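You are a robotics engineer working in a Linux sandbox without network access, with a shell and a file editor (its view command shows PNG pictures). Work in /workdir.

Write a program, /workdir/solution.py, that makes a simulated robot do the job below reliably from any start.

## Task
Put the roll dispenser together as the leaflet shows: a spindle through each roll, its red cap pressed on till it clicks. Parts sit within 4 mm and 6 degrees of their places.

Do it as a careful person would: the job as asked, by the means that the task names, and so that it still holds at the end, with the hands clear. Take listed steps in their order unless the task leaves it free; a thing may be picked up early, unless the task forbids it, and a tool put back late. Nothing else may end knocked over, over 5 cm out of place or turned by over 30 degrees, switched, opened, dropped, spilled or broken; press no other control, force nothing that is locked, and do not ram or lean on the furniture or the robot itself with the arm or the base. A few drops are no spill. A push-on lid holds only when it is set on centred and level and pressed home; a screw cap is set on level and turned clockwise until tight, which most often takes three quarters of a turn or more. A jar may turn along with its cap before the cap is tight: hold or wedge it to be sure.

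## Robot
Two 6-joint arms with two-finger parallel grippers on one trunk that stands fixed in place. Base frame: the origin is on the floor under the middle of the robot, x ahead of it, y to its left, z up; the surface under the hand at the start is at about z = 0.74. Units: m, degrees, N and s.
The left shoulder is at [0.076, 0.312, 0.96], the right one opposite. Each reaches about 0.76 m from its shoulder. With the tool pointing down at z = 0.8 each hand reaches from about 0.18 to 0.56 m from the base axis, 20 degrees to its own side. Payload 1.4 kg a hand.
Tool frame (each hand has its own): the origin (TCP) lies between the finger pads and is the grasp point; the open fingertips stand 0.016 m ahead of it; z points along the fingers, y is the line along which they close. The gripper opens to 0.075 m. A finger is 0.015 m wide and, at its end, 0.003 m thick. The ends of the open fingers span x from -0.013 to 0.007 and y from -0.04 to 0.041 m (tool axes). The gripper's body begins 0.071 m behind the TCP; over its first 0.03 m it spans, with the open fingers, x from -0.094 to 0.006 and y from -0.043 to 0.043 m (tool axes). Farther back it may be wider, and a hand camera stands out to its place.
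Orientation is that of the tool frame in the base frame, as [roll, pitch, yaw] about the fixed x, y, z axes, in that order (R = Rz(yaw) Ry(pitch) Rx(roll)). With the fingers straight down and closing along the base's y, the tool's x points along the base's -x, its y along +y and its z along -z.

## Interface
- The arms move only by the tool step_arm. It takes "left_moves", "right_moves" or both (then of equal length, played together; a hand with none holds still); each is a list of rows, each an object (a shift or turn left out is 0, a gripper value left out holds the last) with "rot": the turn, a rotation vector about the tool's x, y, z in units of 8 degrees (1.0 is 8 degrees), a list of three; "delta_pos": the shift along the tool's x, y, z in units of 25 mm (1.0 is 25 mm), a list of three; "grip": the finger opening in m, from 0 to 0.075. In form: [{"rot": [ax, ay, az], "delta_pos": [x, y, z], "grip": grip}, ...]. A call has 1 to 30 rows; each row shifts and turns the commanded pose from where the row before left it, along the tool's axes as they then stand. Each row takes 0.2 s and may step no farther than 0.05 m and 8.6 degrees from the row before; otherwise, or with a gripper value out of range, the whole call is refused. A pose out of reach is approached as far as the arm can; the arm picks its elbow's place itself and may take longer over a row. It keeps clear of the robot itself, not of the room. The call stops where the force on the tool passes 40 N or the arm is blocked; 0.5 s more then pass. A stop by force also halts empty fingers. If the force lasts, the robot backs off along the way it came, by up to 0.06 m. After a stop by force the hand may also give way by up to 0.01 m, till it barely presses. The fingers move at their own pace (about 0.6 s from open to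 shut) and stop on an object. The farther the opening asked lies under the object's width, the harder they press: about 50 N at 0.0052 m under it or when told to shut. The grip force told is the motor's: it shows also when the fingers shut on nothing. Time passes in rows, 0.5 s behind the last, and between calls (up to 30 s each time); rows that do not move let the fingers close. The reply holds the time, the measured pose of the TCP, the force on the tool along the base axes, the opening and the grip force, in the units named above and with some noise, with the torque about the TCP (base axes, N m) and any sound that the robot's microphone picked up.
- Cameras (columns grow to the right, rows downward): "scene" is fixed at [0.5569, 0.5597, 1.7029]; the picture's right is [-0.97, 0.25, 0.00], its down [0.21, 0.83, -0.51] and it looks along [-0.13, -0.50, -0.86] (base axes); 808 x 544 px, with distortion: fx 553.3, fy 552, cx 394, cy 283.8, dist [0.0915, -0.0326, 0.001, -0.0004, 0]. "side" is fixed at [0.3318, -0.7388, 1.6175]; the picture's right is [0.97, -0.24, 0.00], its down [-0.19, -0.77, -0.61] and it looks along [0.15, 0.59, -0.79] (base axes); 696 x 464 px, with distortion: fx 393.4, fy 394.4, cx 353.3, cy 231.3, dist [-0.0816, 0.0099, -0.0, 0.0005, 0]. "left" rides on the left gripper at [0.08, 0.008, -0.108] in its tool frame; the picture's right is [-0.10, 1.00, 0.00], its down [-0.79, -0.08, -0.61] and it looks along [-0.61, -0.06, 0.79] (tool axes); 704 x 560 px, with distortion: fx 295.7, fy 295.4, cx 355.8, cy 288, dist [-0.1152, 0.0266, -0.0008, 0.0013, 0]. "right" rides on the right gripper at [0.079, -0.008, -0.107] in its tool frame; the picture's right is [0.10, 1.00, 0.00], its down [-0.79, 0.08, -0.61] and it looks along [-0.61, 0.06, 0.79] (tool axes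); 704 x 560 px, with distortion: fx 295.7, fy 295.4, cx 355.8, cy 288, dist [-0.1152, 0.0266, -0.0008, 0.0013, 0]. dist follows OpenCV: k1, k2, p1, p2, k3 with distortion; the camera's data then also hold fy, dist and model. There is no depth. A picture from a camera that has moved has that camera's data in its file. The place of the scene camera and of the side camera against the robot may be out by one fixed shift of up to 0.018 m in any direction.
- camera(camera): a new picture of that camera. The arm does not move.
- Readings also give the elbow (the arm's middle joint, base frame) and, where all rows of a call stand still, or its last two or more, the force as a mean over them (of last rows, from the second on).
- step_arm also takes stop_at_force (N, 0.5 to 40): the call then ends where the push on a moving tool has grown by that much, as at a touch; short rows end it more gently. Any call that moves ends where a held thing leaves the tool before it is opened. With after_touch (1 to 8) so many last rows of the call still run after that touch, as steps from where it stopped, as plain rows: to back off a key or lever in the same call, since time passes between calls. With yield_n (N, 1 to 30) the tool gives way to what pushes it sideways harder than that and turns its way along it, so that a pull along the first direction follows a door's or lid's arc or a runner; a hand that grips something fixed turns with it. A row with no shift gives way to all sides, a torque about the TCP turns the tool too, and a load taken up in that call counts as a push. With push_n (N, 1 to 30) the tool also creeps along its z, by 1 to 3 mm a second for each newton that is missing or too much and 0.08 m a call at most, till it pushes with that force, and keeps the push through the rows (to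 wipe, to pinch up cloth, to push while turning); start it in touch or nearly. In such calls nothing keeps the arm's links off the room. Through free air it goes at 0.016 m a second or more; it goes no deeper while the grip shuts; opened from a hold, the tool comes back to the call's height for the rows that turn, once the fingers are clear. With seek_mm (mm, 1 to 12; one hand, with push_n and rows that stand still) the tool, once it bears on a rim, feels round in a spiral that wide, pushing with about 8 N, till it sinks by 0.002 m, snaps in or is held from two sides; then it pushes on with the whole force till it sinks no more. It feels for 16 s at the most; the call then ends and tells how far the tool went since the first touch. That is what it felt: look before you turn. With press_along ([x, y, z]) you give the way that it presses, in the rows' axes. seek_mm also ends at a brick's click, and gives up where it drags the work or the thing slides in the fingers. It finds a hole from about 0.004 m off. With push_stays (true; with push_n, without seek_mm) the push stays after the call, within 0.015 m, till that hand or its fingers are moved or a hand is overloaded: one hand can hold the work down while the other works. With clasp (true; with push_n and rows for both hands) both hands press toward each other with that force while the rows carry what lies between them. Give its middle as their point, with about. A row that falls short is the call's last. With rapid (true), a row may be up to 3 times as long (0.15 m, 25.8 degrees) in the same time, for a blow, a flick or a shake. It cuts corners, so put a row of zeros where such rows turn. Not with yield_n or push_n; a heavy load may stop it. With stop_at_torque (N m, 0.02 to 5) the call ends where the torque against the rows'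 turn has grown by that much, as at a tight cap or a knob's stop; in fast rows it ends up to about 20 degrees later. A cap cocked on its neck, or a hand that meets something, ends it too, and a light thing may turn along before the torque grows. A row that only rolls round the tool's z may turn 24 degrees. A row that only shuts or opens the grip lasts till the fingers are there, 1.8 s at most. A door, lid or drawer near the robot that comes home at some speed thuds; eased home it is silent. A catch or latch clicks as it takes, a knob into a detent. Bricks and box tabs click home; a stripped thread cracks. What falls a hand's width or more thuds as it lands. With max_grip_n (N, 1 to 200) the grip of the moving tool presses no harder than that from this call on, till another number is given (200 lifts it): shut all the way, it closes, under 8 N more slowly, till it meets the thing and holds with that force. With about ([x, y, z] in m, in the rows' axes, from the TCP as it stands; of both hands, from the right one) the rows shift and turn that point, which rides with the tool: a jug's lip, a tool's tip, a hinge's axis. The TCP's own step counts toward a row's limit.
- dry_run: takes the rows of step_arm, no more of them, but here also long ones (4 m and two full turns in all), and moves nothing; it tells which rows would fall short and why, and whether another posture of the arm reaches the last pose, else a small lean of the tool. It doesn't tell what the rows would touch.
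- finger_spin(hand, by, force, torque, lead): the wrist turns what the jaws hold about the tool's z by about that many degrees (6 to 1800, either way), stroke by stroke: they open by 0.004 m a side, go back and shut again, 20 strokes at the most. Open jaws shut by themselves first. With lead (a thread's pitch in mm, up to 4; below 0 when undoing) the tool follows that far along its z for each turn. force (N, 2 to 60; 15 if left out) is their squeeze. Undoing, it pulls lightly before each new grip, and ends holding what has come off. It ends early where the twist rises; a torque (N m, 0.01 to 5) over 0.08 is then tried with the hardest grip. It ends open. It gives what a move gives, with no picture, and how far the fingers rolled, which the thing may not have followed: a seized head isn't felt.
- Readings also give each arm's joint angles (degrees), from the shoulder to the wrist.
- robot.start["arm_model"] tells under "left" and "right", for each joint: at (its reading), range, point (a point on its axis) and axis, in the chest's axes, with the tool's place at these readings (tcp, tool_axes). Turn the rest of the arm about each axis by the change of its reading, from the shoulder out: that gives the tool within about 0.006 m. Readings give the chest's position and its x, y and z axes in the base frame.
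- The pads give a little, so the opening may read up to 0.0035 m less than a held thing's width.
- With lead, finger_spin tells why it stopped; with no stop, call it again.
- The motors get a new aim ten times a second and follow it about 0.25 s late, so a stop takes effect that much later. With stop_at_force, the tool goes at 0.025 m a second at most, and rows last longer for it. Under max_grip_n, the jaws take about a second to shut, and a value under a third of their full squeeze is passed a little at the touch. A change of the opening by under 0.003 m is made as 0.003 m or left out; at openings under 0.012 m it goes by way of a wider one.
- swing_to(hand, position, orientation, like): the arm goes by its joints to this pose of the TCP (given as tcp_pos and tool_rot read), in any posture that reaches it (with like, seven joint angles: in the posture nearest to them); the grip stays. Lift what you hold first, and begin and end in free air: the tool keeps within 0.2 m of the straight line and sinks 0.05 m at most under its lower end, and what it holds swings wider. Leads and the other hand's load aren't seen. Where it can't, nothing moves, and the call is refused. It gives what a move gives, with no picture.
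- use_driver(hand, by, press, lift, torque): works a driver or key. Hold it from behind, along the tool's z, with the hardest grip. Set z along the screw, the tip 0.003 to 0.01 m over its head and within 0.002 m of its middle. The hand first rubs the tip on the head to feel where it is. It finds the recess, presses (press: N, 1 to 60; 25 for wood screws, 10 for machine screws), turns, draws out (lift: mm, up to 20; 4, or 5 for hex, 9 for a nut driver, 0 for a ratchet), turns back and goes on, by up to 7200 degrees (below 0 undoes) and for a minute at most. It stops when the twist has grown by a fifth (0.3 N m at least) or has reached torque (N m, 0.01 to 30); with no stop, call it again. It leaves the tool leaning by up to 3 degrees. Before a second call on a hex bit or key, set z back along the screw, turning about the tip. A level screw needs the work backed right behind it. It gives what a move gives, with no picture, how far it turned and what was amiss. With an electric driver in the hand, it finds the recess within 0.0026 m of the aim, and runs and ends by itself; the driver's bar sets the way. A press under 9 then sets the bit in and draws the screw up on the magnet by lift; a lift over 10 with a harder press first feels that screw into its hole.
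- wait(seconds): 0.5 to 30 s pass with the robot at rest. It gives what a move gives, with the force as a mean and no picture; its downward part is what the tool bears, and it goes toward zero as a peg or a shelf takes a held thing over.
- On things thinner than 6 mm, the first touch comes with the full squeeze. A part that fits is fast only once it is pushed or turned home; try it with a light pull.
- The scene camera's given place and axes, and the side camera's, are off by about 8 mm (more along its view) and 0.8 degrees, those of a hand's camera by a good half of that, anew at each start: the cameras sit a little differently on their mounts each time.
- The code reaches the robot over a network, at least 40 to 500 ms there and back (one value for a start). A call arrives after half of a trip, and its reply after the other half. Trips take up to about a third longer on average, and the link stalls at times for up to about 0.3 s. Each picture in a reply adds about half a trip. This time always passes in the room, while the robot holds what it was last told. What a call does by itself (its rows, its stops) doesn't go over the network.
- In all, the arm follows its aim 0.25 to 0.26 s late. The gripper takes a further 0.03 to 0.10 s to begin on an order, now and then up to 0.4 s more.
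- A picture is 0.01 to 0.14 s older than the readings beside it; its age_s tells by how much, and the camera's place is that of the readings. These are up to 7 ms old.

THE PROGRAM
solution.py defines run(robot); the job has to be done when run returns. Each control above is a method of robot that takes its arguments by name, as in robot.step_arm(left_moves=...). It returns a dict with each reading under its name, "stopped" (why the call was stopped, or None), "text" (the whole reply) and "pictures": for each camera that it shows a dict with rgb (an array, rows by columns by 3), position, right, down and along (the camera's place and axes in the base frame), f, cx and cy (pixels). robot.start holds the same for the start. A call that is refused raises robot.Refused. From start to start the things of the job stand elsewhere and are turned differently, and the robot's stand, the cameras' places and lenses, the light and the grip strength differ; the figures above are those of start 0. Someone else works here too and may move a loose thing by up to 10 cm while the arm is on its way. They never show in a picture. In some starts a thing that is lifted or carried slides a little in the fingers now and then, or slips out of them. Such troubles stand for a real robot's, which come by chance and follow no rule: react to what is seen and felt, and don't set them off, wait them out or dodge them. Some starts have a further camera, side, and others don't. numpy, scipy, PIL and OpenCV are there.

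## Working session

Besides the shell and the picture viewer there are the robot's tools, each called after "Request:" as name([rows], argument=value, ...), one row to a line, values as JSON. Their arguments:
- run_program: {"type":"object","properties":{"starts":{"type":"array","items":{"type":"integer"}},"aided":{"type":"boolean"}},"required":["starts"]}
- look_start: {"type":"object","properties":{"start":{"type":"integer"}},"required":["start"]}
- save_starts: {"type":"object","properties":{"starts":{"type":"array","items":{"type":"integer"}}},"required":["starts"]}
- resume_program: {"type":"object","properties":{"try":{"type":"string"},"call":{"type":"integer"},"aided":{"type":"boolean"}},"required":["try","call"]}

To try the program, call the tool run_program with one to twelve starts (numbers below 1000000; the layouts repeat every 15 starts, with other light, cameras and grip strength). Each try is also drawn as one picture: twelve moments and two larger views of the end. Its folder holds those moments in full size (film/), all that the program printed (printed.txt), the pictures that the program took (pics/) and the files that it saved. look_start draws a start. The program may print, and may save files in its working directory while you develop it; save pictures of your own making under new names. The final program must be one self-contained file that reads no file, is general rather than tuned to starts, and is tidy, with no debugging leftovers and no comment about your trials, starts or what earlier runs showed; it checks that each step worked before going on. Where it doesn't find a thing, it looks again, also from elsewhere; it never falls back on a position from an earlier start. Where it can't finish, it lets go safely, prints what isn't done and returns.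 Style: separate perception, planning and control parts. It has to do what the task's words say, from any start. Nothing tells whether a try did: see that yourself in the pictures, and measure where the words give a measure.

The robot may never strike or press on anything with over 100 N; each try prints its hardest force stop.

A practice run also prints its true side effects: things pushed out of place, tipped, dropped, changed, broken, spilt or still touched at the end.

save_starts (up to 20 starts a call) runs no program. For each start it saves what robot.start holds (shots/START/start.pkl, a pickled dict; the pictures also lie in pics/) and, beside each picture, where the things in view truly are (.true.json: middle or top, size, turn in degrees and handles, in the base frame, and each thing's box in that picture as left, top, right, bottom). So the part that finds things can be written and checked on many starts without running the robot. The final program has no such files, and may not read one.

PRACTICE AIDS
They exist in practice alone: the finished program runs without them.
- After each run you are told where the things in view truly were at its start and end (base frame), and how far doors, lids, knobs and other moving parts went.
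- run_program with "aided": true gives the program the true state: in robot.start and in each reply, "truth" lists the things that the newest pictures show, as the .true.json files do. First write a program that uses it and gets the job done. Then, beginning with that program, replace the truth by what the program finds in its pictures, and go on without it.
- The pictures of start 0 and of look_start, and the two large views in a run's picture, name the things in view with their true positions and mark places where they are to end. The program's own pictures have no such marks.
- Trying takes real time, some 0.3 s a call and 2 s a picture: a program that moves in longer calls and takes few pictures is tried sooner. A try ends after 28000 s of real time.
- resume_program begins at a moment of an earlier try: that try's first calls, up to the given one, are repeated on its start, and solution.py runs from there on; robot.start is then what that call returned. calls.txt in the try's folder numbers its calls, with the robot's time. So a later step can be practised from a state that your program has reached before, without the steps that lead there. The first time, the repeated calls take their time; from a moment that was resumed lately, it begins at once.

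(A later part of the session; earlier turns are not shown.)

```bash
cd /workdir && wc -l src/*.py && cat src/a_geom.py src/b_kin.py src/c_shape.py
```

```text
   135 src/a_geom.py
    81 src/b_kin.py
   264 src/c_shape.py
   203 src/d_belief.py
   196 src/e_view.py
   318 src/f_eyes.py
   249 src/g_plan.py
   306 src/h_work.py
   144 src/i_arms.py
   226 src/j_hands.py
   420 src/k_job.py
     2 src/l_run.py
    90 src/x_dev.py
  2634 total
"""Assembles the roll dispenser: three rolls, three spindles, three caps and the guide bar.

The parts of this file: geometry, kinematics, shapes, perception, planning, control, the job.
Lengths are in metres and angles in radians; poses are 4 x 4 matrices in the base frame.
"""
import functools
import itertools
from collections import namedtuple

import cv2
import numpy as np
from scipy.spatial import ConvexHull, cKDTree
from scipy.spatial.transform import Rotation

# ======================================================================================
# Geometry
# ======================================================================================
MM = 0.001
DEG = np.pi / 180
EX, EY, EZ = np.eye(3)
TABLE = 0.74
norm = np.linalg.norm


def unit(v):
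    v = np.asarray(v, float)
    return v / np.maximum(norm(v, axis=-1, keepdims=True), 1e-12)


def turn(vector):
    """Rotation matrix of a rotation vector."""
    return cv2.Rodrigues(np.asarray(vector, float))[0]


def turn_vector(R):
    return Rotation.from_matrix(R).as_rotvec()


def pose(p=(0, 0, 0), R=None):
    T = np.eye(4)
    T[:3, 3] = p
    if R is not None:
        T[:3, :3] = R
    return T


def spun(vector):
    return pose(R=turn(vector))


HALF_TURN = spun(EZ * np.pi)
BOTH_WAYS = (np.eye(4), HALF_TURN)


def flat_pose(x, y, z, yaw):
    """One pose, or a stack of poses, turned about z alone."""
    x, y, z, yaw = np.broadcast_arrays(x, y, z, yaw)
    T = np.tile(np.eye(4), (*x.shape, 1, 1))
    T[..., :3, 3] = np.stack([x, y, z], -1)
    T[..., 0, :2], T[..., 1, :2] = np.stack([np.cos(yaw), -np.sin(yaw)], -1), np.stack([np.sin(yaw), np.cos(yaw)], -1)
    return T


def inverse(T):
    return pose(-T[:3, :3].T @ T[:3, 3], T[:3, :3].T)


def apply(T, points):
    return np.asarray(points) @ T[:3, :3].T + T[:3, 3]


def shifted(T, shift):
    T = np.array(T)
    T[..., :3, 3] += shift
    return T


def nudged(T, twist):
    """T shifted by twist[:3] and turned about its own origin by twist[3:] (outer axes)."""
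    return pose(T[:3, 3] + twist[:3], turn(twist[3:]) @ T[:3, :3])


def twist_between(A, B):
    """The twist with nudged(A, twist) == B."""
    return np.r_[B[:3, 3] - A[:3, 3], turn_vector(B[:3, :3] @ A[:3, :3].T)]


def twist_turn(R):
    """The matrix that turns both halves of a twist."""
    return np.kron(np.eye(2), R)


def twist_carry(lever):
    """The matrix that gives a rigid body's twist at a point that lies by the lever from its origin."""
    M = np.eye(6)
    M[:3, 3:] = np.cross(np.eye(3), lever).T
    return M


def spread(shift, angle):
    """Covariance of a twist from standard deviations in mm and degrees (one or three of each)."""
    return np.diag(np.r_[np.ones(3) * shift * MM, np.ones(3) * angle * DEG] ** 2)


def heading(T):
    return np.arctan2(T[1, 0], T[0, 0])


def levelled(T):
    """A round thing's pose, rolled about its x axis till its y axis is level."""
    across = np.cross(EZ, T[:3, 0])
    if norm(across) < 0.05:
        return T
    return pose(T[:3, 3], np.c_[T[:3, 0], unit(across), np.cross(T[:3, 0], unit(across))])


def wrap(angle, period=2 * np.pi):
    return (angle + period / 2) % period - period / 2


def ramp(value, low, high):
    return np.clip((value - low) / (high - low), 0, 1)


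def lattice(*axes):
    return np.array(list(itertools.product(*axes)), float)


def line_of_poses(A, B, step, angle_step=6 * DEG):
    """Evenly spaced poses from A (left out) to B."""
    twist = twist_between(A, B)
    count = max(1, int(np.ceil(max(norm(twist[:3]) / step, norm(twist[3:]) / angle_step))))
    return [nudged(A, twist * k / count) for k in range(1, count + 1)]


# ======================================================================================
# Kinematics
# ======================================================================================
SIDE = {'left': 1.0, 'right': -1.0}
HANDS = tuple(SIDE)
OTHER = {'left': 'right', 'right': 'left'}
SHOULDER_OFFSET, UPPER_ARM, FOREARM, WRIST_DROP = 0.02, 0.264, (0.245, 0.06), 0.074
ELBOW_KINK = np.arctan2(FOREARM[1], FOREARM[0])
WRIST_IN_TOOL = np.array([-0.044, 0.0, -0.1663])
TOOL_DOWN = np.diag([-1.0, 1.0, -1.0])
JOINT_LOW = np.array([-110, -60, 2, -88, -88, -118]) * DEG
JOINT_HIGH = np.array([110, 118, 175, 88, 88, 118]) * DEG
JOINT_STIFFNESS = np.array([200.0, 200.0, 200.0, 11.0, 11.0, 11.0])
ARM_RADIUS, OPEN = 0.045, 0.075


def shoulder(hand):
    return np.array([0.06, 0.3 * SIDE[hand], 0.96])


def chain(q):
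    """The tool's pose, and a point on and the direction of each joint's axis, seen from the shoulder."""
    R = turn(EZ * q[0])
    pitch_axis = R[:, 1]
    points = [np.zeros(3), R[:, 0] * SHOULDER_OFFSET]
    R = R @ turn(EY * q[1])
    points.append(points[-1] + R[:, 2] * UPPER_ARM)
    R = R @ turn(EY * (q[2] - np.pi / 2))
    points.append(points[-1] + R[:, 0] * FOREARM[0] + R[:, 2] * FOREARM[1])
    R = R @ turn(EY * (q[3] - np.pi / 2))
    wrist, yaw_axis = points[-1] - R[:, 2] * WRIST_DROP, R[:, 0]
    R = R @ turn(EX * q[4])
    roll_axis = R[:, 2]
    R = R @ turn(EZ * q[5]) @ TOOL_DOWN
    axes = [EZ, pitch_axis, pitch_axis, pitch_axis, yaw_axis, roll_axis]
    return pose(wrist - R @ WRIST_IN_TOOL, R), np.array(points + [wrist, wrist]), np.array(axes)


def solve_joints(T):
    """Joint angles for one pose or a stack of poses seen from the shoulder (elbow straight if too far)."""
    R = T[..., :3, :3]
    w = T[..., :3, 3] + R @ WRIST_IN_TOOL
    q1 = np.arctan2(w[..., 1], w[..., 0])
    out = np.stack([np.cos(q1), np.sin(q1), 0 * q1], -1)
    up = -R[..., :, 2]
    q5 = np.arcsin(np.clip(-(up * np.cross(EZ, out)).sum(-1), -1, 1))
    lean = np.arctan2((up * out).sum(-1), up[..., 2])
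    yaw_axis = out * np.cos(lean)[..., None] - EZ * np.sin(lean)[..., None]
    q6 = np.arctan2((-R[..., :, 0] * np.cross(up, yaw_axis)).sum(-1), (-R[..., :, 0] * yaw_axis).sum(-1))
    r = np.hypot(w[..., 0], w[..., 1]) - SHOULDER_OFFSET + WRIST_DROP * np.sin(lean)
    z = w[..., 2] + WRIST_DROP * np.cos(lean)
    fore = np.hypot(*FOREARM)
    bend = np.arccos(np.clip((r * r + z * z - UPPER_ARM ** 2 - fore ** 2) / (2 * UPPER_ARM * fore), -1, 1))
    q2 = np.arctan2(r, z) - np.arctan2(fore * np.sin(bend), UPPER_ARM + fore * np.cos(bend))
    q3 = bend + ELBOW_KINK
    return np.stack([q1, q2, q3, lean + np.pi - q2 - q3, q5, q6], -1)


def joint_room(q):
    """How far the joints stay from their limits and the elbow from being straight."""
    return np.minimum(np.minimum(q - JOINT_LOW, JOINT_HIGH - q).min(-1), (q[..., 2] - ELBOW_KINK - 14 * DEG) / 2)


def mount_gap(tools):
    """Roughly how far the hand stays, at each of the poses, from the platform and the arms' feet."""
    corners = np.array([(104, 0, -116), (0, 45, -85), (0, -45, -85), (-94, 45, -85), (-94, -45, -85), (-44, 0, -166)])
    x, y, z = np.moveaxis(tools[..., :3, :3] @ corners.T * MM + tools[..., :3, 3:], -2, 0)
    gaps = np.maximum(np.minimum(np.maximum(x - 0.17, z - 0.86), x - 0.11), np.abs(y) - 0.44)
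    return (gaps - (0, 0, 0, 0, 0, 0.04)).min(-1)


def arm_balls(points):
    """Centres of balls that cover an arm down to its wrist."""
    return np.vstack([np.linspace(a, b, count) for a, b, count in zip(points[1:], points[2:], (6, 6, 3))])


def tool_turn(azimuth=0.0, lean=0.0, spin=0.0):
    """Fingers down, spun about their axis, then leant outward along the given azimuth."""
    return turn(EZ * azimuth) @ turn(EY * -lean) @ turn(EZ * spin) @ TOOL_DOWN


# ======================================================================================
# Shapes of the parts and of the gripper (drawn in mm)
# ======================================================================================
PALE, GREY, DARK, RED, GREEN, BROWN, BLUE = range(7)
Outline = namedtuple('Outline', 'point tangent outward colour')


class Shape:
    """Convex pieces (for hiding and for clearance) and the edges that a camera can see."""

    def __init__(self, spacing=3.0):
        self.spacing = spacing * MM
        self.corners, self.creases, self.tubes, self.patches = [], [], [], []

    def bulk(self, corners):
        """A convex piece whose edges are not looked for."""
        self.corners.append(np.array(corners, float) * MM)
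        return self

    def hull(self, corners, colour):
        """A convex piece with sharp edges."""
        corners = self.bulk(corners).corners[-1]
        planes = self.planes_of(corners)
        touches = np.abs(corners @ planes[:, :3].T + planes[:, 3]) < 1e-7
        for i, j in itertools.combinations(range(len(corners)), 2):
            normals = planes[touches[i] & touches[j], :3]
            if len(normals) == 2 and normals[0] @ normals[1] < 0.9:
                for point in self.along(corners[i], corners[j]):
                    self.creases.append((point, unit(corners[j] - corners[i]), *normals, np.zeros(3), colour, True))
        return self

    def prism(self, xs, section, colour):
        return self.hull([(x, y, z) for x in xs for y, z in section], colour)

    def turned(self, profile, T=np.eye(4)):
        """A round piece about T's x axis: (x, radius, colour from there on), outside to the left of the line."""
        colours = [entry[2] for entry in profile]
        profile = np.array([entry[:2] for entry in profile], float) * MM
        steps = unit(np.diff(profile, axis=0))
        normals = np.c_[-steps[:, 1], steps[:, 0]]
        origin, axis = T[:3, 3], T[:3, 0]

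        def spokes(count):
            angles = np.arange(count) * 2 * np.pi / count
            return np.outer(np.cos(angles), T[:3, 1]) + np.outer(np.sin(angles), T[:3, 2])
        for k, (x, r) in enumerate(profile[1:-1]):
            colour, away = colours[k + 1], np.zeros(3)
            if normals[k] @ normals[k + 1] > 0.999:
                colour, away = (colours[k], axis) if colour == GREY else (colour, -axis)
            for spoke in spokes(20 if r < 7 * MM else 36):
                before, after = normals[k:k + 2] @ [axis, spoke]
                point = origin + x * axis + r * spoke
                self.creases.append((point, np.cross(axis, spoke), before, after, away, colour, False))
        for (x0, r0), (x1, r1), colour in zip(profile, profile[1:], colours):
            if r0 == r1 and x1 > x0:
                self.tubes.append((self.along(origin + x0 * axis, origin + x1 * axis), axis, r0, colour))
        widest = profile[profile[:, 1] == profile[:, 1].max()][[0, -1]]
        return self.bulk(np.vstack([origin + x * axis + r * spokes(12) for x, r in widest]) / MM)

    def patch(self, xs, ys, zs, colour):
        """Points inside the thing that show this colour from all sides."""
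        self.patches.append((lattice(xs, ys, zs) * MM, colour))
        return self

    def along(self, a, b):
        count = max(1, int(norm(b - a) / self.spacing + 0.37))
        return a + np.outer((np.arange(count) + 0.5) / count, b - a)

    @staticmethod
    def planes_of(corners):
        planes = ConvexHull(corners).equations
        return planes[np.unique(planes.round(6) + 0.0, axis=0, return_index=True)[1]]

    def done(self):
        """Packs the pieces into one array and drops the edges where two of them join."""
        planes = [self.planes_of(corners) for corners in self.corners]
        self.planes = np.array([np.resize(p, (max(map(len, planes)), 4)) for p in planes])
        self.low, self.high = np.vstack(self.corners).min(0), np.vstack(self.corners).max(0)
        if self.creases:
            point, tangent, n1, n2, away, colour, may_join = (np.array(c) for c in zip(*self.creases))
            apart = 0.3 * MM * unit(n1 - n2)
            keep = ~may_join | (np.minimum(self.distance(point + apart), self.distance(point - apart)) > -0.05 * MM)
            self.creases = [c[keep] for c in (point, tangent, n1, n2, away, colour)]
        return self

    def skin(self, spacing):
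        """Points on the pieces' faces, about this far apart."""
        points = []
        for corners in self.corners:
            for face in corners[ConvexHull(corners).simplices]:
                count = int(norm(face - np.roll(face, 1, 0), axis=1).max() / spacing * 1.5) + 2
                shares = lattice(*[np.linspace(0, 1, count)] * 2)
                shares = shares[shares.sum(1) < 1.001]
                points.append(face[0] + shares @ (face[1:] - face[0]))
        points = np.vstack(self.corners + points)
        first = np.unique(np.round(points / spacing), axis=0, return_index=True)[1]
        return np.unique(np.vstack(self.corners + [points[first]]), axis=0)

    def distance(self, points):
        """Distance of points from the nearest piece (never too large; below zero inside)."""
        flat = self.planes.reshape(-1, 4)
        heights = flat[:, :3] @ points.T + flat[:, 3:]
        return heights.reshape(*self.planes.shape[:2], len(points)).max(1).min(0)

    def hides(self, points, eye, grown=-0.3 * MM):
        """Which points lie behind a piece as seen from the eye."""
        rays = eye - points
        cuts = (np.array([self.low - 3 * MM, self.high + 3 * MM])[:, None] - points) / np.where(rays == 0, 1e-9, rays)
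        hidden = np.maximum(cuts.min(0).max(1), 0) < np.minimum(cuts.max(0).min(1), 1)
        flat = self.planes.reshape(-1, 4)
        size = (hidden.sum(), *self.planes.shape[:2])
        height = (points[hidden] @ flat[:, :3].T + flat[:, 3] - grown).reshape(size)
        slope = (rays[hidden] @ flat[:, :3].T).reshape(size)
        cut = -height / np.where(np.abs(slope) < 1e-9, 1e-9, slope)
        enter = np.where(slope <= -1e-9, cut, 0).max(2)
        leave = np.where(slope > -1e-9, cut, 1).min(2)
        hidden[hidden] = (np.maximum(enter, 0) < leave).any(1)
        return hidden

    def outline(self, eye):
        """The edge points that show from the eye; outward leads off their colour, and is zero for mere folds."""
        point, tangent, n1, n2, away, colour = self.creases
        view = unit(eye - point)
        facing = np.sort(np.c_[(view * n1).sum(1), (view * n2).sum(1)])
        rim = facing[:, 0] < 0
        seen = np.where(rim, facing[:, 1] > 0.05, (facing[:, 0] > 0.1) & (colour != DARK))
        parts = [(point[seen], tangent[seen], (unit(n1 + n2) * rim[:, None] + away)[seen], colour[seen])]
        for centres, axis, radius, colour in self.tubes:
            toward = eye - centres[0] - axis * (axis @ (eye - centres[0]))
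            ratio = radius / norm(toward)
            for sign in (1, -1) if ratio < 0.9 else ():
                out = ratio * unit(toward) + sign * np.sqrt(1 - ratio ** 2) * np.cross(axis, unit(toward))
                same = np.ones((len(centres), 1))
                parts.append((centres + radius * out, same * axis, same * out, np.full(len(centres), colour)))
        edges = Outline(*(np.concatenate(c) for c in zip(*parts)))
        return subset(edges, ~self.hides(edges.point, eye))


def subset(edges, keep):
    return Outline(*(column[keep] for column in edges))


UPRIGHT = turn(EY * -np.pi / 2)
CRADLES = (0.076, 0.016, -0.044)
AXIS_HEIGHT, WALL, PLATE_TOP, PEG_ROW = 0.0355, 0.113, 0.013, -0.089
REST_SLOTS = [pose((0.011, y, 0.021)) for y in (-0.06, 0.0, 0.06)]
SPINDLE_HALF, KNOB_FACE, CAP_HALF = 0.133, 0.111, 0.012


def frame_shape():
    """Origin under the plate's middle, x toward the knobs, y away from the pegs."""
    shape = Shape(4.0).hull(lattice((-113, 113), (-104, 104), (0, 13)), GREY)
    ends = [-74] + [y / MM + d for y in CRADLES[::-1] for d in (-7.5, 7.5)] + [104]
    for side in (1, -1):
        xs = (side * 105, side * 113)
        shape.hull(lattice(xs, (-74, 104), (13, 28.4)), GREY)
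        for a, b in zip(ends[::2], ends[1::2]):
            shape.prism(xs, [(a, 28.4), (b, 28.4), (b, 54), (b - 4, 58), (a + 4, 58), (a, 54)], GREY)
        peg = pose((side * 0.09, PEG_ROW, 0), UPRIGHT)
        shape.turned([(13, 4, GREY), (28, 4, GREY), (31, 2.3, GREY), (31, 0, GREY)], peg)
        for y in CRADLES:
            rail = [(y / MM + side * d, z) for d, z in [(9.5, 13), (20, 24.1), (24.1, 24.1), (13, 13)]]
            shape.prism((-80, 80), rail, GREY)
    shape.patch((-107, 0, 107), range(-60, 101, 32), [12], PALE)
    return shape.patch(range(-99, 100, 33), [-95], [12], PALE).done()


def roll_shape(colour):
    """A card core, and a pale label with two green stripes round the middle."""
    wrapper = GREY if colour == PALE else colour
    label = [(-25.3, 22, GREY), (-23, 22, GREEN), (-20, 22, GREY), (20, 22, GREEN), (23, 22, GREY), (25.3, 22, wrapper)]
    profile = [(-70, 12, BROWN), (-100, 12, BROWN), (-100, 22, wrapper), *(label[1:-1] if colour == PALE else label),
               (100, 22, wrapper), (100, 12, BROWN), (70, 12, BROWN)]
    return Shape().turned(profile).patch((-92, -65, -38, 38, 65, 92), (-14, 14), [0], colour).done()


def with_spindle(shape, T):
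    """x points from the tip to the knob."""
    shaft = [(-133, 0), (-133, 3.1), (-128.4, 6), (111, 6)]
    knob = [(111, 6), (111, 12.6), (112, 13.6), (132, 13.6), (133, 12.6), (133, 0)]
    return shape.turned([(x, r, GREY) for x, r in shaft], T).turned([(x, r, DARK) for x, r in knob], T)


def spindle_shape():
    shape = with_spindle(Shape(), np.eye(4))
    return shape.patch(range(-125, 101, 25), [0], [0], GREY).patch((117, 127), (-7, 7), [0], DARK).done()


def cap_shape():
    """x points out of the bore."""
    profile = [(-12, 0), (-12, 12), (-10.2, 13.8), (12, 13.8), (12, 0)]
    return Shape().turned([(x, r, RED) for x, r in profile]).patch((-8, 8), (-9, 0, 9), [0], RED).done()


def bar_shape():
    shape = Shape(4.0).hull(lattice((-110, 110), (-10, 10), (-11, 11)), GREY)
    for x, side in itertools.product((-0.09, 0.09), (1, -1)):
        hole = pose((x, 0, 0), turn(EY * side * np.pi / 2))
        shape.turned([(11, 6, GREY), (11, 5, GREY), (6, 5, GREY)], hole).corners.pop()
    return shape.patch(range(-105, 106, 30), (-5, 5), [0], GREY).done()


@functools.lru_cache(maxsize=None)
def rest_shape(loaded=False):
    """Origin under the board's middle; the spindles lie along x, in three pairs of V blocks."""
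    shape = Shape(4.0).hull(lattice((-100, 100), (-80, 80), (0, 5)), BROWN)
    for x, y, side in itertools.product((-80, 80), (-60, 0, 60), (1, -1)):
        section = [(2, 5), (2, 15), (12, 24), (16, 22), (16, 5)]
        shape.bulk([(x + dx, y + side * dy, z) for dx in (-6, 6) for dy, z in section])
    shape.patch(range(-90, 91, 45), (-75, -30, 30, 75), [5], BROWN)
    if loaded:
        for slot in REST_SLOTS:
            with_spindle(shape, slot)
        shape.patch((128, 138), (-60, 0, 60), [21], DARK).patch(range(-110, 111, 55), (-60, 0, 60), [21], GREY)
    return shape.done()


def leaflet_shape():
    """Origin under the middle of the sheet's lower edge, y to the back."""
    shape = Shape(8.0).prism((-210, 210), [(0, 0), (1, 0), (151, 265), (150, 265)], PALE)
    shape.bulk([(x, y, z) for x in (-205, 205) for y, z in [(10, 0), (193, 0), (128, 212)]])
    shape.patch(range(-200, 201, 50), [4], [7], PALE).patch((-203, 203), [45], [80], PALE)
    return shape.patch(range(-200, 201, 50), [-12], [0], BLUE).patch((-222, 222), [0], [0], BLUE).done()


@functools.lru_cache(maxsize=None)
def mount_shape():
    """The robot's platform, with its pole and the arms' feet, in the base frame."""
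    shape = Shape().bulk(lattice((-80, 170), (-440, 440), (800, 860)))
    for x, y, top in ((60, 300, 1000), (60, -300, 1000), (-25, 0, 1700)):
        shape.bulk(lattice((x - 38, x + 38), (y - 38, y + 38), (860, top)))
    return shape.done()


FINGER_FRONT = [(6.1, 23.0, -48), (6.1, 14.6, -28), (5.3, 7.6, -9), (6, 4.9, 4), (6, 2.7, 16), (6, 0, 16)]
FINGER_BACK = [(-5.4, 0, 16), (-21.8, 0.15, -3), (-40.5, 1.6, -23)]


@functools.lru_cache(maxsize=None)
def gripper_shape(opening):
    """The hand in the tool frame with its camera as the last piece; opening in whole mm."""
    sections = [(16, -6, 2.7), (-9, -28, 7.6), (-30, -48, 15.5), (-50, -92, 24), (-72, -94, 24)]
    shape = Shape()
    for side, pair in itertools.product((1, -1), zip(sections, sections[1:])):
        shape.bulk([(x, side * (opening / 2 + y), z) for z, back, thick in pair for x in (back, 6) for y in (0, thick)])
    shape.bulk(lattice((-94, 8), (-45, 45), (-101, -72))).bulk(lattice((-10, 8), (-45, 45), (-72, -63)))
    shape.bulk([(-44 + 34 * np.cos(a), 34 * np.sin(a), z) for a in np.arange(8) * np.pi / 4 for z in (-101, -170)])
    return shape.bulk([*lattice([-12], (-6, 6), (-138, -120)), *lattice((66, 104), (-24, 24), (-138, -94))]).done()


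class FingerEdges:
    """The fingers' silhouette, which shows a hand's camera where it sits on the hand."""

    def __init__(self, opening):
        line = np.array(FINGER_FRONT + FINGER_BACK) * MM + EY * opening / 2
        pairs = [(a * (1, side, 1), b * (1, side, 1), side) for side in (1, -1) for a, b in zip(line, line[1:])]
        self.parts = [(p, unit(b - a), side) for a, b, side in pairs for p in Shape(2.0).along(a, b)]

    def outline(self, eye):
        point, tangent, side = (np.array(c) for c in zip(*self.parts))
        outward = unit(np.cross(tangent, eye - point)) * side[:, None]
        return Outline(point, tangent, outward, np.full(len(point), DARK))
```

```bash
cd /workdir && cat src/d_belief.py src/e_view.py
```

```text
# ======================================================================================
# Perception: the estimate of where everything is
# ======================================================================================
ROLLS = ('green roll', 'white roll', 'brown roll')
SPINDLES = ('spindle 1', 'spindle 2', 'spindle 3')
CAPS = ('cap 1', 'cap 2', 'cap 3')
THINGS = ('leaflet', 'frame', 'rest', *ROLLS, 'bar', *SPINDLES, *CAPS)
FIXED_CAMERAS = ('scene', 'side')
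ARM_SLACK = spread(0.9, 0.13)


def make_shapes():
    return {'frame': frame_shape(), 'rest': rest_shape(), 'bar': bar_shape(), 'leaflet': leaflet_shape(),
            **dict(zip(ROLLS, map(roll_shape, (GREEN, PALE, BROWN)))),
            **dict.fromkeys(SPINDLES, spindle_shape()), **dict.fromkeys(CAPS, cap_shape())}


def stance(name):
    """How a thing lies on the table, as its pose over the origin."""
    if name in SPINDLES:
        return pose((0, 0, TABLE + 0.010), turn(EY * -1.8 * DEG))
    return pose((0, 0, TABLE + (0.022 if name in ROLLS else 0.0137 if name in CAPS else 0.011 if name == 'bar' else 0)))


def lying(shift, yaw):
    """Covariance of a thing on the table whose place (mm) and turn (degrees) are uncertain."""
    return spread((shift, shift, 0.4), (0.15, 0.15, yaw))


def grip_play(local, shift, angle):
    """Covariance of a held thing that may have slid and turned about the grasp point."""
    carry = twist_carry(local[:3, 3])
    return carry @ spread(shift, angle) @ carry.T


class Belief:
    """A tree of uncertain poses with one joint covariance (an iterated Kalman filter).

    Each arm has a shoulder, offsets of its joints' readings, some slack at the tool, which is
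    forgotten as the arm moves, and a camera. A thing hangs on the table, a hand or another thing.
    """

    def __init__(self):
        names = [f'{part} {hand}' for hand in HANDS for part in ('shoulder', 'joints', 'camera')]
        names += [*HANDS, *THINGS, *(f'camera {name}' for name in FIXED_CAMERAS)]
        self.slot = {name: slice(6 * k, 6 * k + 6) for k, name in enumerate(names)}
        self.cov = np.zeros((6 * len(names),) * 2)
        self.parent, self.local, self.read_joints, self.lost_at = {}, {}, {}, {}
        self.table_top, self.mouth_votes = None, dict.fromkeys(CAPS, 0.0)
        self.opening = dict.fromkeys(HANDS, OPEN)
        self.shapes = make_shapes()
        for hand in HANDS:
            self.put(f'shoulder {hand}', None, pose(shoulder(hand)), spread(3, 0.4))
            self.put(f'joints {hand}', f'shoulder {hand}', np.zeros(6), np.eye(6) * (2.2 * DEG) ** 2)
            self.put(hand, f'joints {hand}', np.eye(4), ARM_SLACK)

    def put(self, name, parent, local, cov):
        """Sets a pose anew, with its covariance in the parent's axes."""
        slot = self.slot[name]
        self.parent[name], self.local[name] = parent, local
        self.cov[slot], self.cov[:, slot] = 0, 0
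        self.cov[slot, slot] = cov

    def snapshot(self):
        return dict(self.parent), dict(self.local), self.cov.copy()

    def restore(self, snapshot):
        self.parent, self.local, self.cov = (part.copy() for part in snapshot)

    def loosen(self, name, cov):
        self.cov[self.slot[name], self.slot[name]] += cov

    def forget(self, name):
        """What hangs on a forgotten thing is known again once that is found."""
        if self.knows(name):
            self.lost_at[name] = self.pose(name)[:3, 3]
        self.parent.pop(name, None)
        self.mouth_votes[name] = 0.0

    def play(self, name, wide):
        """How far a thing may have crept since it was last seen or, if wide, have been nudged."""
        if self.parent[name] is None:
            return lying(8, 5) if wide else spread((0.2, 0.2, 0.05), (0.02, 0.02, 0.08))
        if self.parent[name] in HANDS:
            return grip_play(self.local[name], *(((7, 0.5, 5), (1.5, 7, 1)) if wide else ((0.4, 0.1, 0.4), (0.1, 0.4, 0.1))))
        if wide:
            return spread((5, 0.5, 0.5), 0.3) if name in (*ROLLS, 'bar') else spread((4, 2, 2), 1.0)
        return spread((0.5, 0.1, 0.1), 0.05)

    def grasped(self, name, hand):
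        """The closing jaws centre a thing between them and square it to their faces."""
        T = self.relative(name, hand)[0]
        if name != 'frame':
            along, across = unit(T[:3, 0] * (1, 0, 1)), EY if T[1, 1] > 0 else -EY
            T = pose(T[:3, 3] * (1, 0, 1), np.c_[along, across, np.cross(along, across)])
        self.put(name, hand, T, grip_play(T, (1.5, 0.5, 1.5), (0.7, 1.0, 0.5)))

    def laid_down(self, name):
        T = self.pose(name)
        self.put(name, None, flat_pose(*T[:2, 3], 0, heading(T)) @ stance(name), lying(3, 2))

    def seated(self, names, cradle):
        """The one of these things that sits on a cradle's axis, or None."""
        fitted = [name for name in names if self.parent.get(name) == 'frame']
        return next((name for name in fitted if norm(self.local[name][1:3, 3] - (CRADLES[cradle], AXIS_HEIGHT)) < 0.006), None)

    def load(self, hand):
        """The thing that the hand carries, or None."""
        return next(iter(self.children(hand)), None)

    def knows(self, name):
        return name is None or name in self.parent and self.knows(self.parent[name])

    def known(self):
        return [name for name in THINGS if self.knows(name)]

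    def children(self, name):
        return [child for child in self.known() if self.parent[child] == name]

    def set_reading(self, hand, tool):
        """Takes the tool's pose as the motors tell it."""
        q = solve_joints(shifted(tool, -shoulder(hand)))
        way = norm((q - self.read_joints.get(hand, q)) * (1, 1, 1, 0.5, 0.5, 0.2))
        self.read_joints[hand] = q
        if way > 0.1 * DEG:
            kept, slot = 0.9 * np.exp(-way / 0.25), self.slot[hand]
            self.local[hand] = nudged(np.eye(4), kept * twist_between(np.eye(4), self.local[hand]))
            self.cov[slot] *= kept
            self.cov[:, slot] *= kept
            self.loosen(hand, (1 - kept ** 2) * ARM_SLACK)
            self.loosen(f'joints {hand}', np.eye(6) * min(way, 0.5) * (0.04 * DEG) ** 2)

    def joints(self, hand):
        return self.read_joints[hand] + self.local[f'joints {hand}']

    def step(self, name):
        """A pose in its parent's frame, and the twist of it that each of its six states gives."""
        if not name.startswith('joints'):
            return self.local[name], np.eye(6)
        T, points, axes = chain(self.joints(name.split()[1]))
        return T, np.vstack([np.cross(axes, T[:3, 3] - points).T, axes.T])

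    def pose(self, name):
        return np.eye(4) if name is None else self.pose(self.parent[name]) @ self.step(name)[0]

    def locate(self, name):
        """A pose in the base frame, and its twist as a linear function of the state."""
        if name is None:
            return np.eye(4), np.zeros((6, len(self.cov)))
        outer, J = self.locate(self.parent[name])
        local, own = self.step(name)
        T = outer @ local
        J = twist_carry(T[:3, 3] - outer[:3, 3]) @ J
        J[:, self.slot[name]] += twist_turn(outer[:3, :3]) @ own
        return T, J

    def relative(self, name, base):
        """The same, seen from another pose of the tree."""
        (T, J), (B, K) = self.locate(name), self.locate(base)
        return inverse(B) @ T, twist_turn(B[:3, :3].T) @ (J - twist_carry(T[:3, 3] - B[:3, 3]) @ K)

    def expected(self, name, base):
        T, H = self.relative(name, base)
        return T, H @ self.cov @ H.T

    def surprise(self, name, camera, sighting):
        """Squared Mahalanobis distance of a sighting from what is expected."""
        T, cov = self.expected(name, camera)
        miss = sighting.weights @ twist_between(T, sighting.pose) + sighting.rest
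        return miss @ np.linalg.solve(sighting.weights @ cov @ sighting.weights.T + np.eye(6), miss)

    def learn(self, name, camera, sighting):
        before, change = dict(self.local), np.zeros(len(self.cov))
        for _ in range(3):
            T, H = self.relative(name, camera)
            H = sighting.weights @ H
            miss = sighting.weights @ twist_between(T, sighting.pose) + sighting.rest
            gain = np.linalg.solve(H @ self.cov @ H.T + np.eye(6), H @ self.cov).T
            change = gain @ (miss + H @ change)
            for key, value in before.items():
                step = change[self.slot[key]]
                self.local[key] = value + step if value.ndim == 1 else nudged(value, step)
        self.cov -= gain @ H @ self.cov
        self.cov = (self.cov + self.cov.T) / 2

    # ---- the arms as they truly stand ----
    def joints_for(self, hand, tools):
        """True joint angles that bring the tool to these poses, and the room that they leave."""
        tools = np.asarray(tools)
        q = solve_joints(inverse(self.pose(f'shoulder {hand}')) @ tools @ inverse(self.local[hand]))
        room = np.minimum(joint_room(q - self.local[f'joints {hand}']), (q[..., 2] - ELBOW_KINK - 10 * DEG) / 2)
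        return q, np.minimum(room, (mount_gap(tools) - 5 * MM) * 0.4 * DEG / MM)

    def tool_at(self, hand, q):
        return self.pose(f'shoulder {hand}') @ chain(q)[0] @ self.local[hand]

    def balls(self, hand, q):
        return apply(self.pose(f'shoulder {hand}'), arm_balls(chain(q)[1]))

    def gripper(self, hand):
        return gripper_shape(round(self.opening[hand] / MM))


# ======================================================================================
# Perception: fitting a shape to a picture
# ======================================================================================
Sighting = namedtuple('Sighting', 'pose weights rest count matched coloured evidence share')


class View:
    """One picture: its lens, maps of how well each pixel suits each colour, and where the robot hides it."""

    def __init__(self, picture, table_tone=None):
        self.focus = np.array([picture['f'], picture.get('fy', picture['f'])])
        self.centre = np.array([picture['cx'], picture['cy']])
        self.distortion = np.r_[picture.get('dist', []), np.zeros(5)][:5]
        rgb = cv2.GaussianBlur(picture['rgb'].astype(np.float32), (0, 0), 0.7)
        self.size = np.array(rgb.shape[1::-1])
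        self.red = rgb[..., 0]
        self.contrast = rgb - 0.6 * rgb.mean(2, keepdims=True)
        red, green, blue = np.log(cv2.GaussianBlur(rgb, (0, 0), 0.7) + 4).transpose(2, 0, 1)
        tones = np.dstack([red - blue, red + blue - 2 * green, (red + green + blue) / 3])
        self.table_tone = self.find_table(tones, table_tone)
        warm, pink, light = (tones - self.table_tone.astype(np.float32)).transpose(2, 0, 1)
        plain = ramp(warm, 0.05, 0.16) * ramp(warm, 0.75, 0.5) * ramp(np.abs(pink), 0.45, 0.25)
        self.colours = np.array([
            plain * ramp(light, -0.3, 0.1),
            plain * ramp(light, -0.9, -0.5),
            ramp(light, -0.35, -0.7) * ramp(np.abs(pink), 0.5, 0.3) * ramp(warm, 0.9, 0.6) * ramp(warm, 0, 0.1),
            ramp(pink, 0.25, 0.55) * ramp(warm, 0.4, 0.7),
            ramp(pink, -0.5, -0.9) * ramp(warm + pink, 0.1, -0.3),
            ramp(warm, 0.5, 0.75) * ramp(pink, 0.35, 0.15) * ramp(warm + pink, 0.2, 0.45),
            ramp(warm, 0.16, 0.08) * ramp(np.abs(pink), 0.16, 0.08) * ramp(light, -0.8, -0.5)])
        self.open = np.pad(np.ones(self.size[::-1] - 8, np.uint8), 4)

    @staticmethod
    def find_table(tones, guess):
        """The table is the bluest large surface."""
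        tones = tones[::4, ::4].reshape(-1, 3)
        tones = tones[tones[:, 2] > 3.7]
        tone = np.median(tones[tones[:, 0] <= np.percentile(tones[:, 0], 12)], 0) if guess is None else guess
        for _ in range(3):
            near = norm(tones[:, :2] - tone[:2], axis=1) < 0.07
            if near.mean() > 0.04:
                tone = np.median(tones[near], 0)
        return tone

    def project(self, points):
        """Pixels of points in the camera's frame; far outside the picture for what the lens can't see."""
        flat = points[..., :2] / np.maximum(points[..., 2:], 1e-3)
        x, y = flat[..., :1], flat[..., 1:]
        k1, k2, p1, p2, k3 = self.distortion
        r2 = np.minimum(x * x + y * y, 3.0)
        bent = flat * (1 + r2 * (k1 + r2 * (k2 + r2 * k3)) + 2 * (p1 * y + p2 * x)) + r2 * (p2, p1)
        return bent * self.focus + self.centre

    def cover(self, points, margin=3):
        """Marks the convex hull of the points as hidden."""
        points = points[points[:, 2] > 0.02]
        if len(points) > 2:
            hull = cv2.convexHull(np.clip(self.project(points), -3000, 3000).astype(np.int32))
            cv2.fillConvexPoly(self.open, hull, 0)
            cv2.polylines(self.open, [hull], True, 0, 2 * margin + 1)

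    def index(self, pixels):
        pixels = np.clip(pixels + 0.5, 0, self.size - 1).astype(np.int32)
        return pixels[..., 1], pixels[..., 0]

    def shows(self, pixels):
        return self.open[self.index(pixels)] > 0

    def suits(self, pixels, colour):
        return self.colours[(colour, *self.index(pixels))]

    def redness(self, pixels):
        return self.red[self.index(pixels)] + 1

    def sample(self, pixels):
        pixels = pixels.astype(np.float32)
        return cv2.remap(self.contrast, pixels, None, cv2.INTER_LINEAR, borderMode=cv2.BORDER_REPLICATE)


class Fitter:
    """Finds the pose, in the camera's frame, that lays a shape's edges on those of a picture."""

    def __init__(self, view, shape, others=()):
        self.view, self.shape, self.others = view, shape, others
        self.random, self.whole = np.random.default_rng(0), 1

    def in_plain_view(self, points):
        plain = self.view.shows(self.view.project(points))
        for shape, other in self.others:
            back = inverse(other)
            plain &= ~shape.hides(apply(back, points), back[:3, 3], 2 * MM)
        return plain

    def shows_patch(self, T, number):
        points, colour = self.shape.patches[number]
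        pixels = self.view.project(apply(T, points))
        return (self.view.suits(pixels, colour) * self.view.shows(pixels)).mean() > 0.4

    def visible(self, T):
        """The edges that neither point at the camera nor lie behind other things."""
        eye = inverse(T)[:3, 3]
        edges = self.shape.outline(eye)
        keep = norm(np.cross(edges.tangent, unit(edges.point - eye)), axis=1) > 0.3
        self.whole = keep.sum()
        for shape, other in self.others:
            back = inverse(other)
            keep[keep] = ~shape.hides(apply(back @ T, edges.point[keep]), back[:3, 3], 0.0)
        return subset(edges, keep & (apply(T, edges.point)[:, 2] > 0.03))

    def laid(self, edges, T):
        """Pixels, outward normals, the pixels' change with a twist, and pixels to a metre."""
        points = apply(T, edges.point)
        pixels = self.view.project(points)
        lens = (self.view.project(points[:, None] + 1e-5 * np.eye(3)) - pixels[:, None]).transpose(0, 2, 1) / 1e-5
        along = unit(np.einsum('nij,nj->ni', lens, edges.tangent @ T[:3, :3].T))
        normals = along[:, ::-1] * (-1, 1)
        facing = np.einsum('ni,nij,nj->n', normals, lens, edges.outward @ T[:3, :3].T)
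        J = np.concatenate([lens, np.cross((points - T[:3, 3])[:, None], lens)], 2)
        return pixels, normals * np.where(facing < 0, -1, 1)[:, None], J, self.view.focus[0] / points[:, 2]

    def scatter(self, T, cov):
        """Tries many poses drawn from the prior, in ever narrower rounds, by the colours along the outline."""
        view, edges = self.view, self.visible(T)
        edges = subset(edges, (np.abs(view.project(apply(T, edges.point)) - view.centre) < view.size * 0.6).all(1))
        rim = edges.outward.any(1)
        edges = subset(edges, np.argsort(self.random.random(len(rim)) * np.where(rim, 1, 3))[:180])
        if len(edges.point) < 8:
            return T
        rim = edges.outward.any(1)
        values, vectors = np.linalg.eigh(cov)
        root = vectors * np.sqrt(np.maximum(values, 0))
        centre, width = np.zeros(6), 1.3
        for _ in range(6):
            pixels, normals, J, scale = self.laid(edges, nudged(T, root @ centre))
            blur = width * np.percentile(norm(np.einsum('ni,nik->nk', normals, J @ root), axis=1), 80)
            if blur < 0.9:
                break
            draws = self.random.normal(size=(1500 if blur > 6 else 500, 6)) * width
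            tried = pixels + (draws @ (J @ root).reshape(-1, 6).T).reshape(len(draws), -1, 2)
            step = normals * np.clip(np.minimum(blur / 2, 4 * MM * scale), 2, 8)[:, None]
            gain = rim * (view.suits(tried - step, edges.colour) - view.suits(tried + step, edges.colour))
            if blur < 8:
                jump = np.abs(view.sample(tried + 1.2 * normals) - view.sample(tried - 1.2 * normals)).sum(2)
                gain = gain + 0.6 * jump / (jump + 15)
            score = (gain * view.shows(tried)).mean(1) - 0.002 * ((centre + draws) ** 2).sum(1)
            best = np.argsort(-score)[:8]
            best = best[norm((tried[best] - tried[best[0]]).mean(1), axis=1) < blur / 2]
            centre, width = centre + draws[best].mean(0), width * 0.42
        return nudged(T, root @ centre)

    def find_edges(self, edges, pixels, normals, reach):
        """How far along each normal the likeliest edge lies, and how clear it is."""
        offsets = np.arange(-reach - 1, reach + 1.01, 0.5)
        line = pixels[:, None] + normals[:, None] * offsets[:, None]
        aside = (normals[:, ::-1] * (1, -1))[:, None]
        profile = sum(self.view.sample(line + k * aside) for k in (-1, 0, 1)) / 3
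        slope = norm(profile[:, 2:] - profile[:, :-2], axis=2)
        middle, line, offsets = slope[:, 1:-1], line[:, 2:-2], offsets[2:-2]
        colour, step = edges.colour[:, None], 2 * normals[:, None]
        sides = self.view.suits(line - step, colour) - self.view.suits(line + step, colour)
        score = middle / (middle + 4) * (1 + 0.7 * sides * edges.outward.any(1)[:, None])
        score *= np.exp(-(offsets / reach) ** 2) * ((middle >= slope[:, 2:]) & (middle > slope[:, :-2]) & (middle > 1.8))
        rows, best = np.arange(len(pixels)), score.argmax(1)
        a, b, c = (slope[rows, best + k] for k in range(3))
        return offsets[best] + 0.25 * (a - c) / np.minimum(a - 2 * b + c, -1e-6), (score.max(1) > 0) * np.minimum(b / 6, 1)

    def fit(self, expected, cov, floor=spread(0.25, 0.1)):
        """The sighting nearest to the expected pose, or None where too little of the shape is in view."""
        cov = cov + spread(0.3, 0.15)
        T, stiffness = self.scatter(expected, cov), np.linalg.inv(cov)
        for turn_number, reach in enumerate((4, 3, 2, 2)):
            if turn_number % 2 == 0:
                edges = self.visible(T)
                edges = subset(edges, self.view.shows(self.view.project(apply(T, edges.point))))
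                if len(edges.point) < 10:
                    return None
            pixels, normals, J, scale = self.laid(edges, T)
            J = np.einsum('ni,nik->nk', normals, J)
            offsets, clear = self.find_edges(edges, pixels, normals, reach)
            noise = 0.5 * np.sqrt(max(1.0, clear.sum() / 50))
            step, strayed = np.zeros(6), twist_between(expected, T)
            for _ in range(5):
                weight = clear / (1 + ((offsets - J @ step) / (0.35 * reach)) ** 2) ** 2 / noise ** 2
                step = np.linalg.solve(J.T * weight @ J + stiffness, J.T * weight @ offsets - stiffness @ strayed)
            T = nudged(T, step)
        misses, rim = offsets - J @ step, edges.outward.any(1)
        swell = rim * np.hypot(0.3, 0.25 * MM * scale)
        packed = np.linalg.qr(np.c_[J, swell, misses] * np.sqrt(weight)[:, None], mode='r')[:6]
        A, bias, rest = packed[:, :6], packed[:, 6], packed[:, 7]
        whiten = np.linalg.inv(np.linalg.cholesky(np.eye(6) + np.outer(bias, bias) + A @ floor @ A.T))
        hits = (clear > 0) & (np.abs(misses) < 1.1)
        inside = self.view.suits(pixels - 2.5 * normals, edges.colour)[rim]
        return Sighting(T, whiten @ A, whiten @ rest, len(hits), hits.mean(), inside.mean() if rim.any() else 0.0,
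                        (clear * hits).sum() - 0.6 * (~hits).sum(), len(hits) / self.whole)
```

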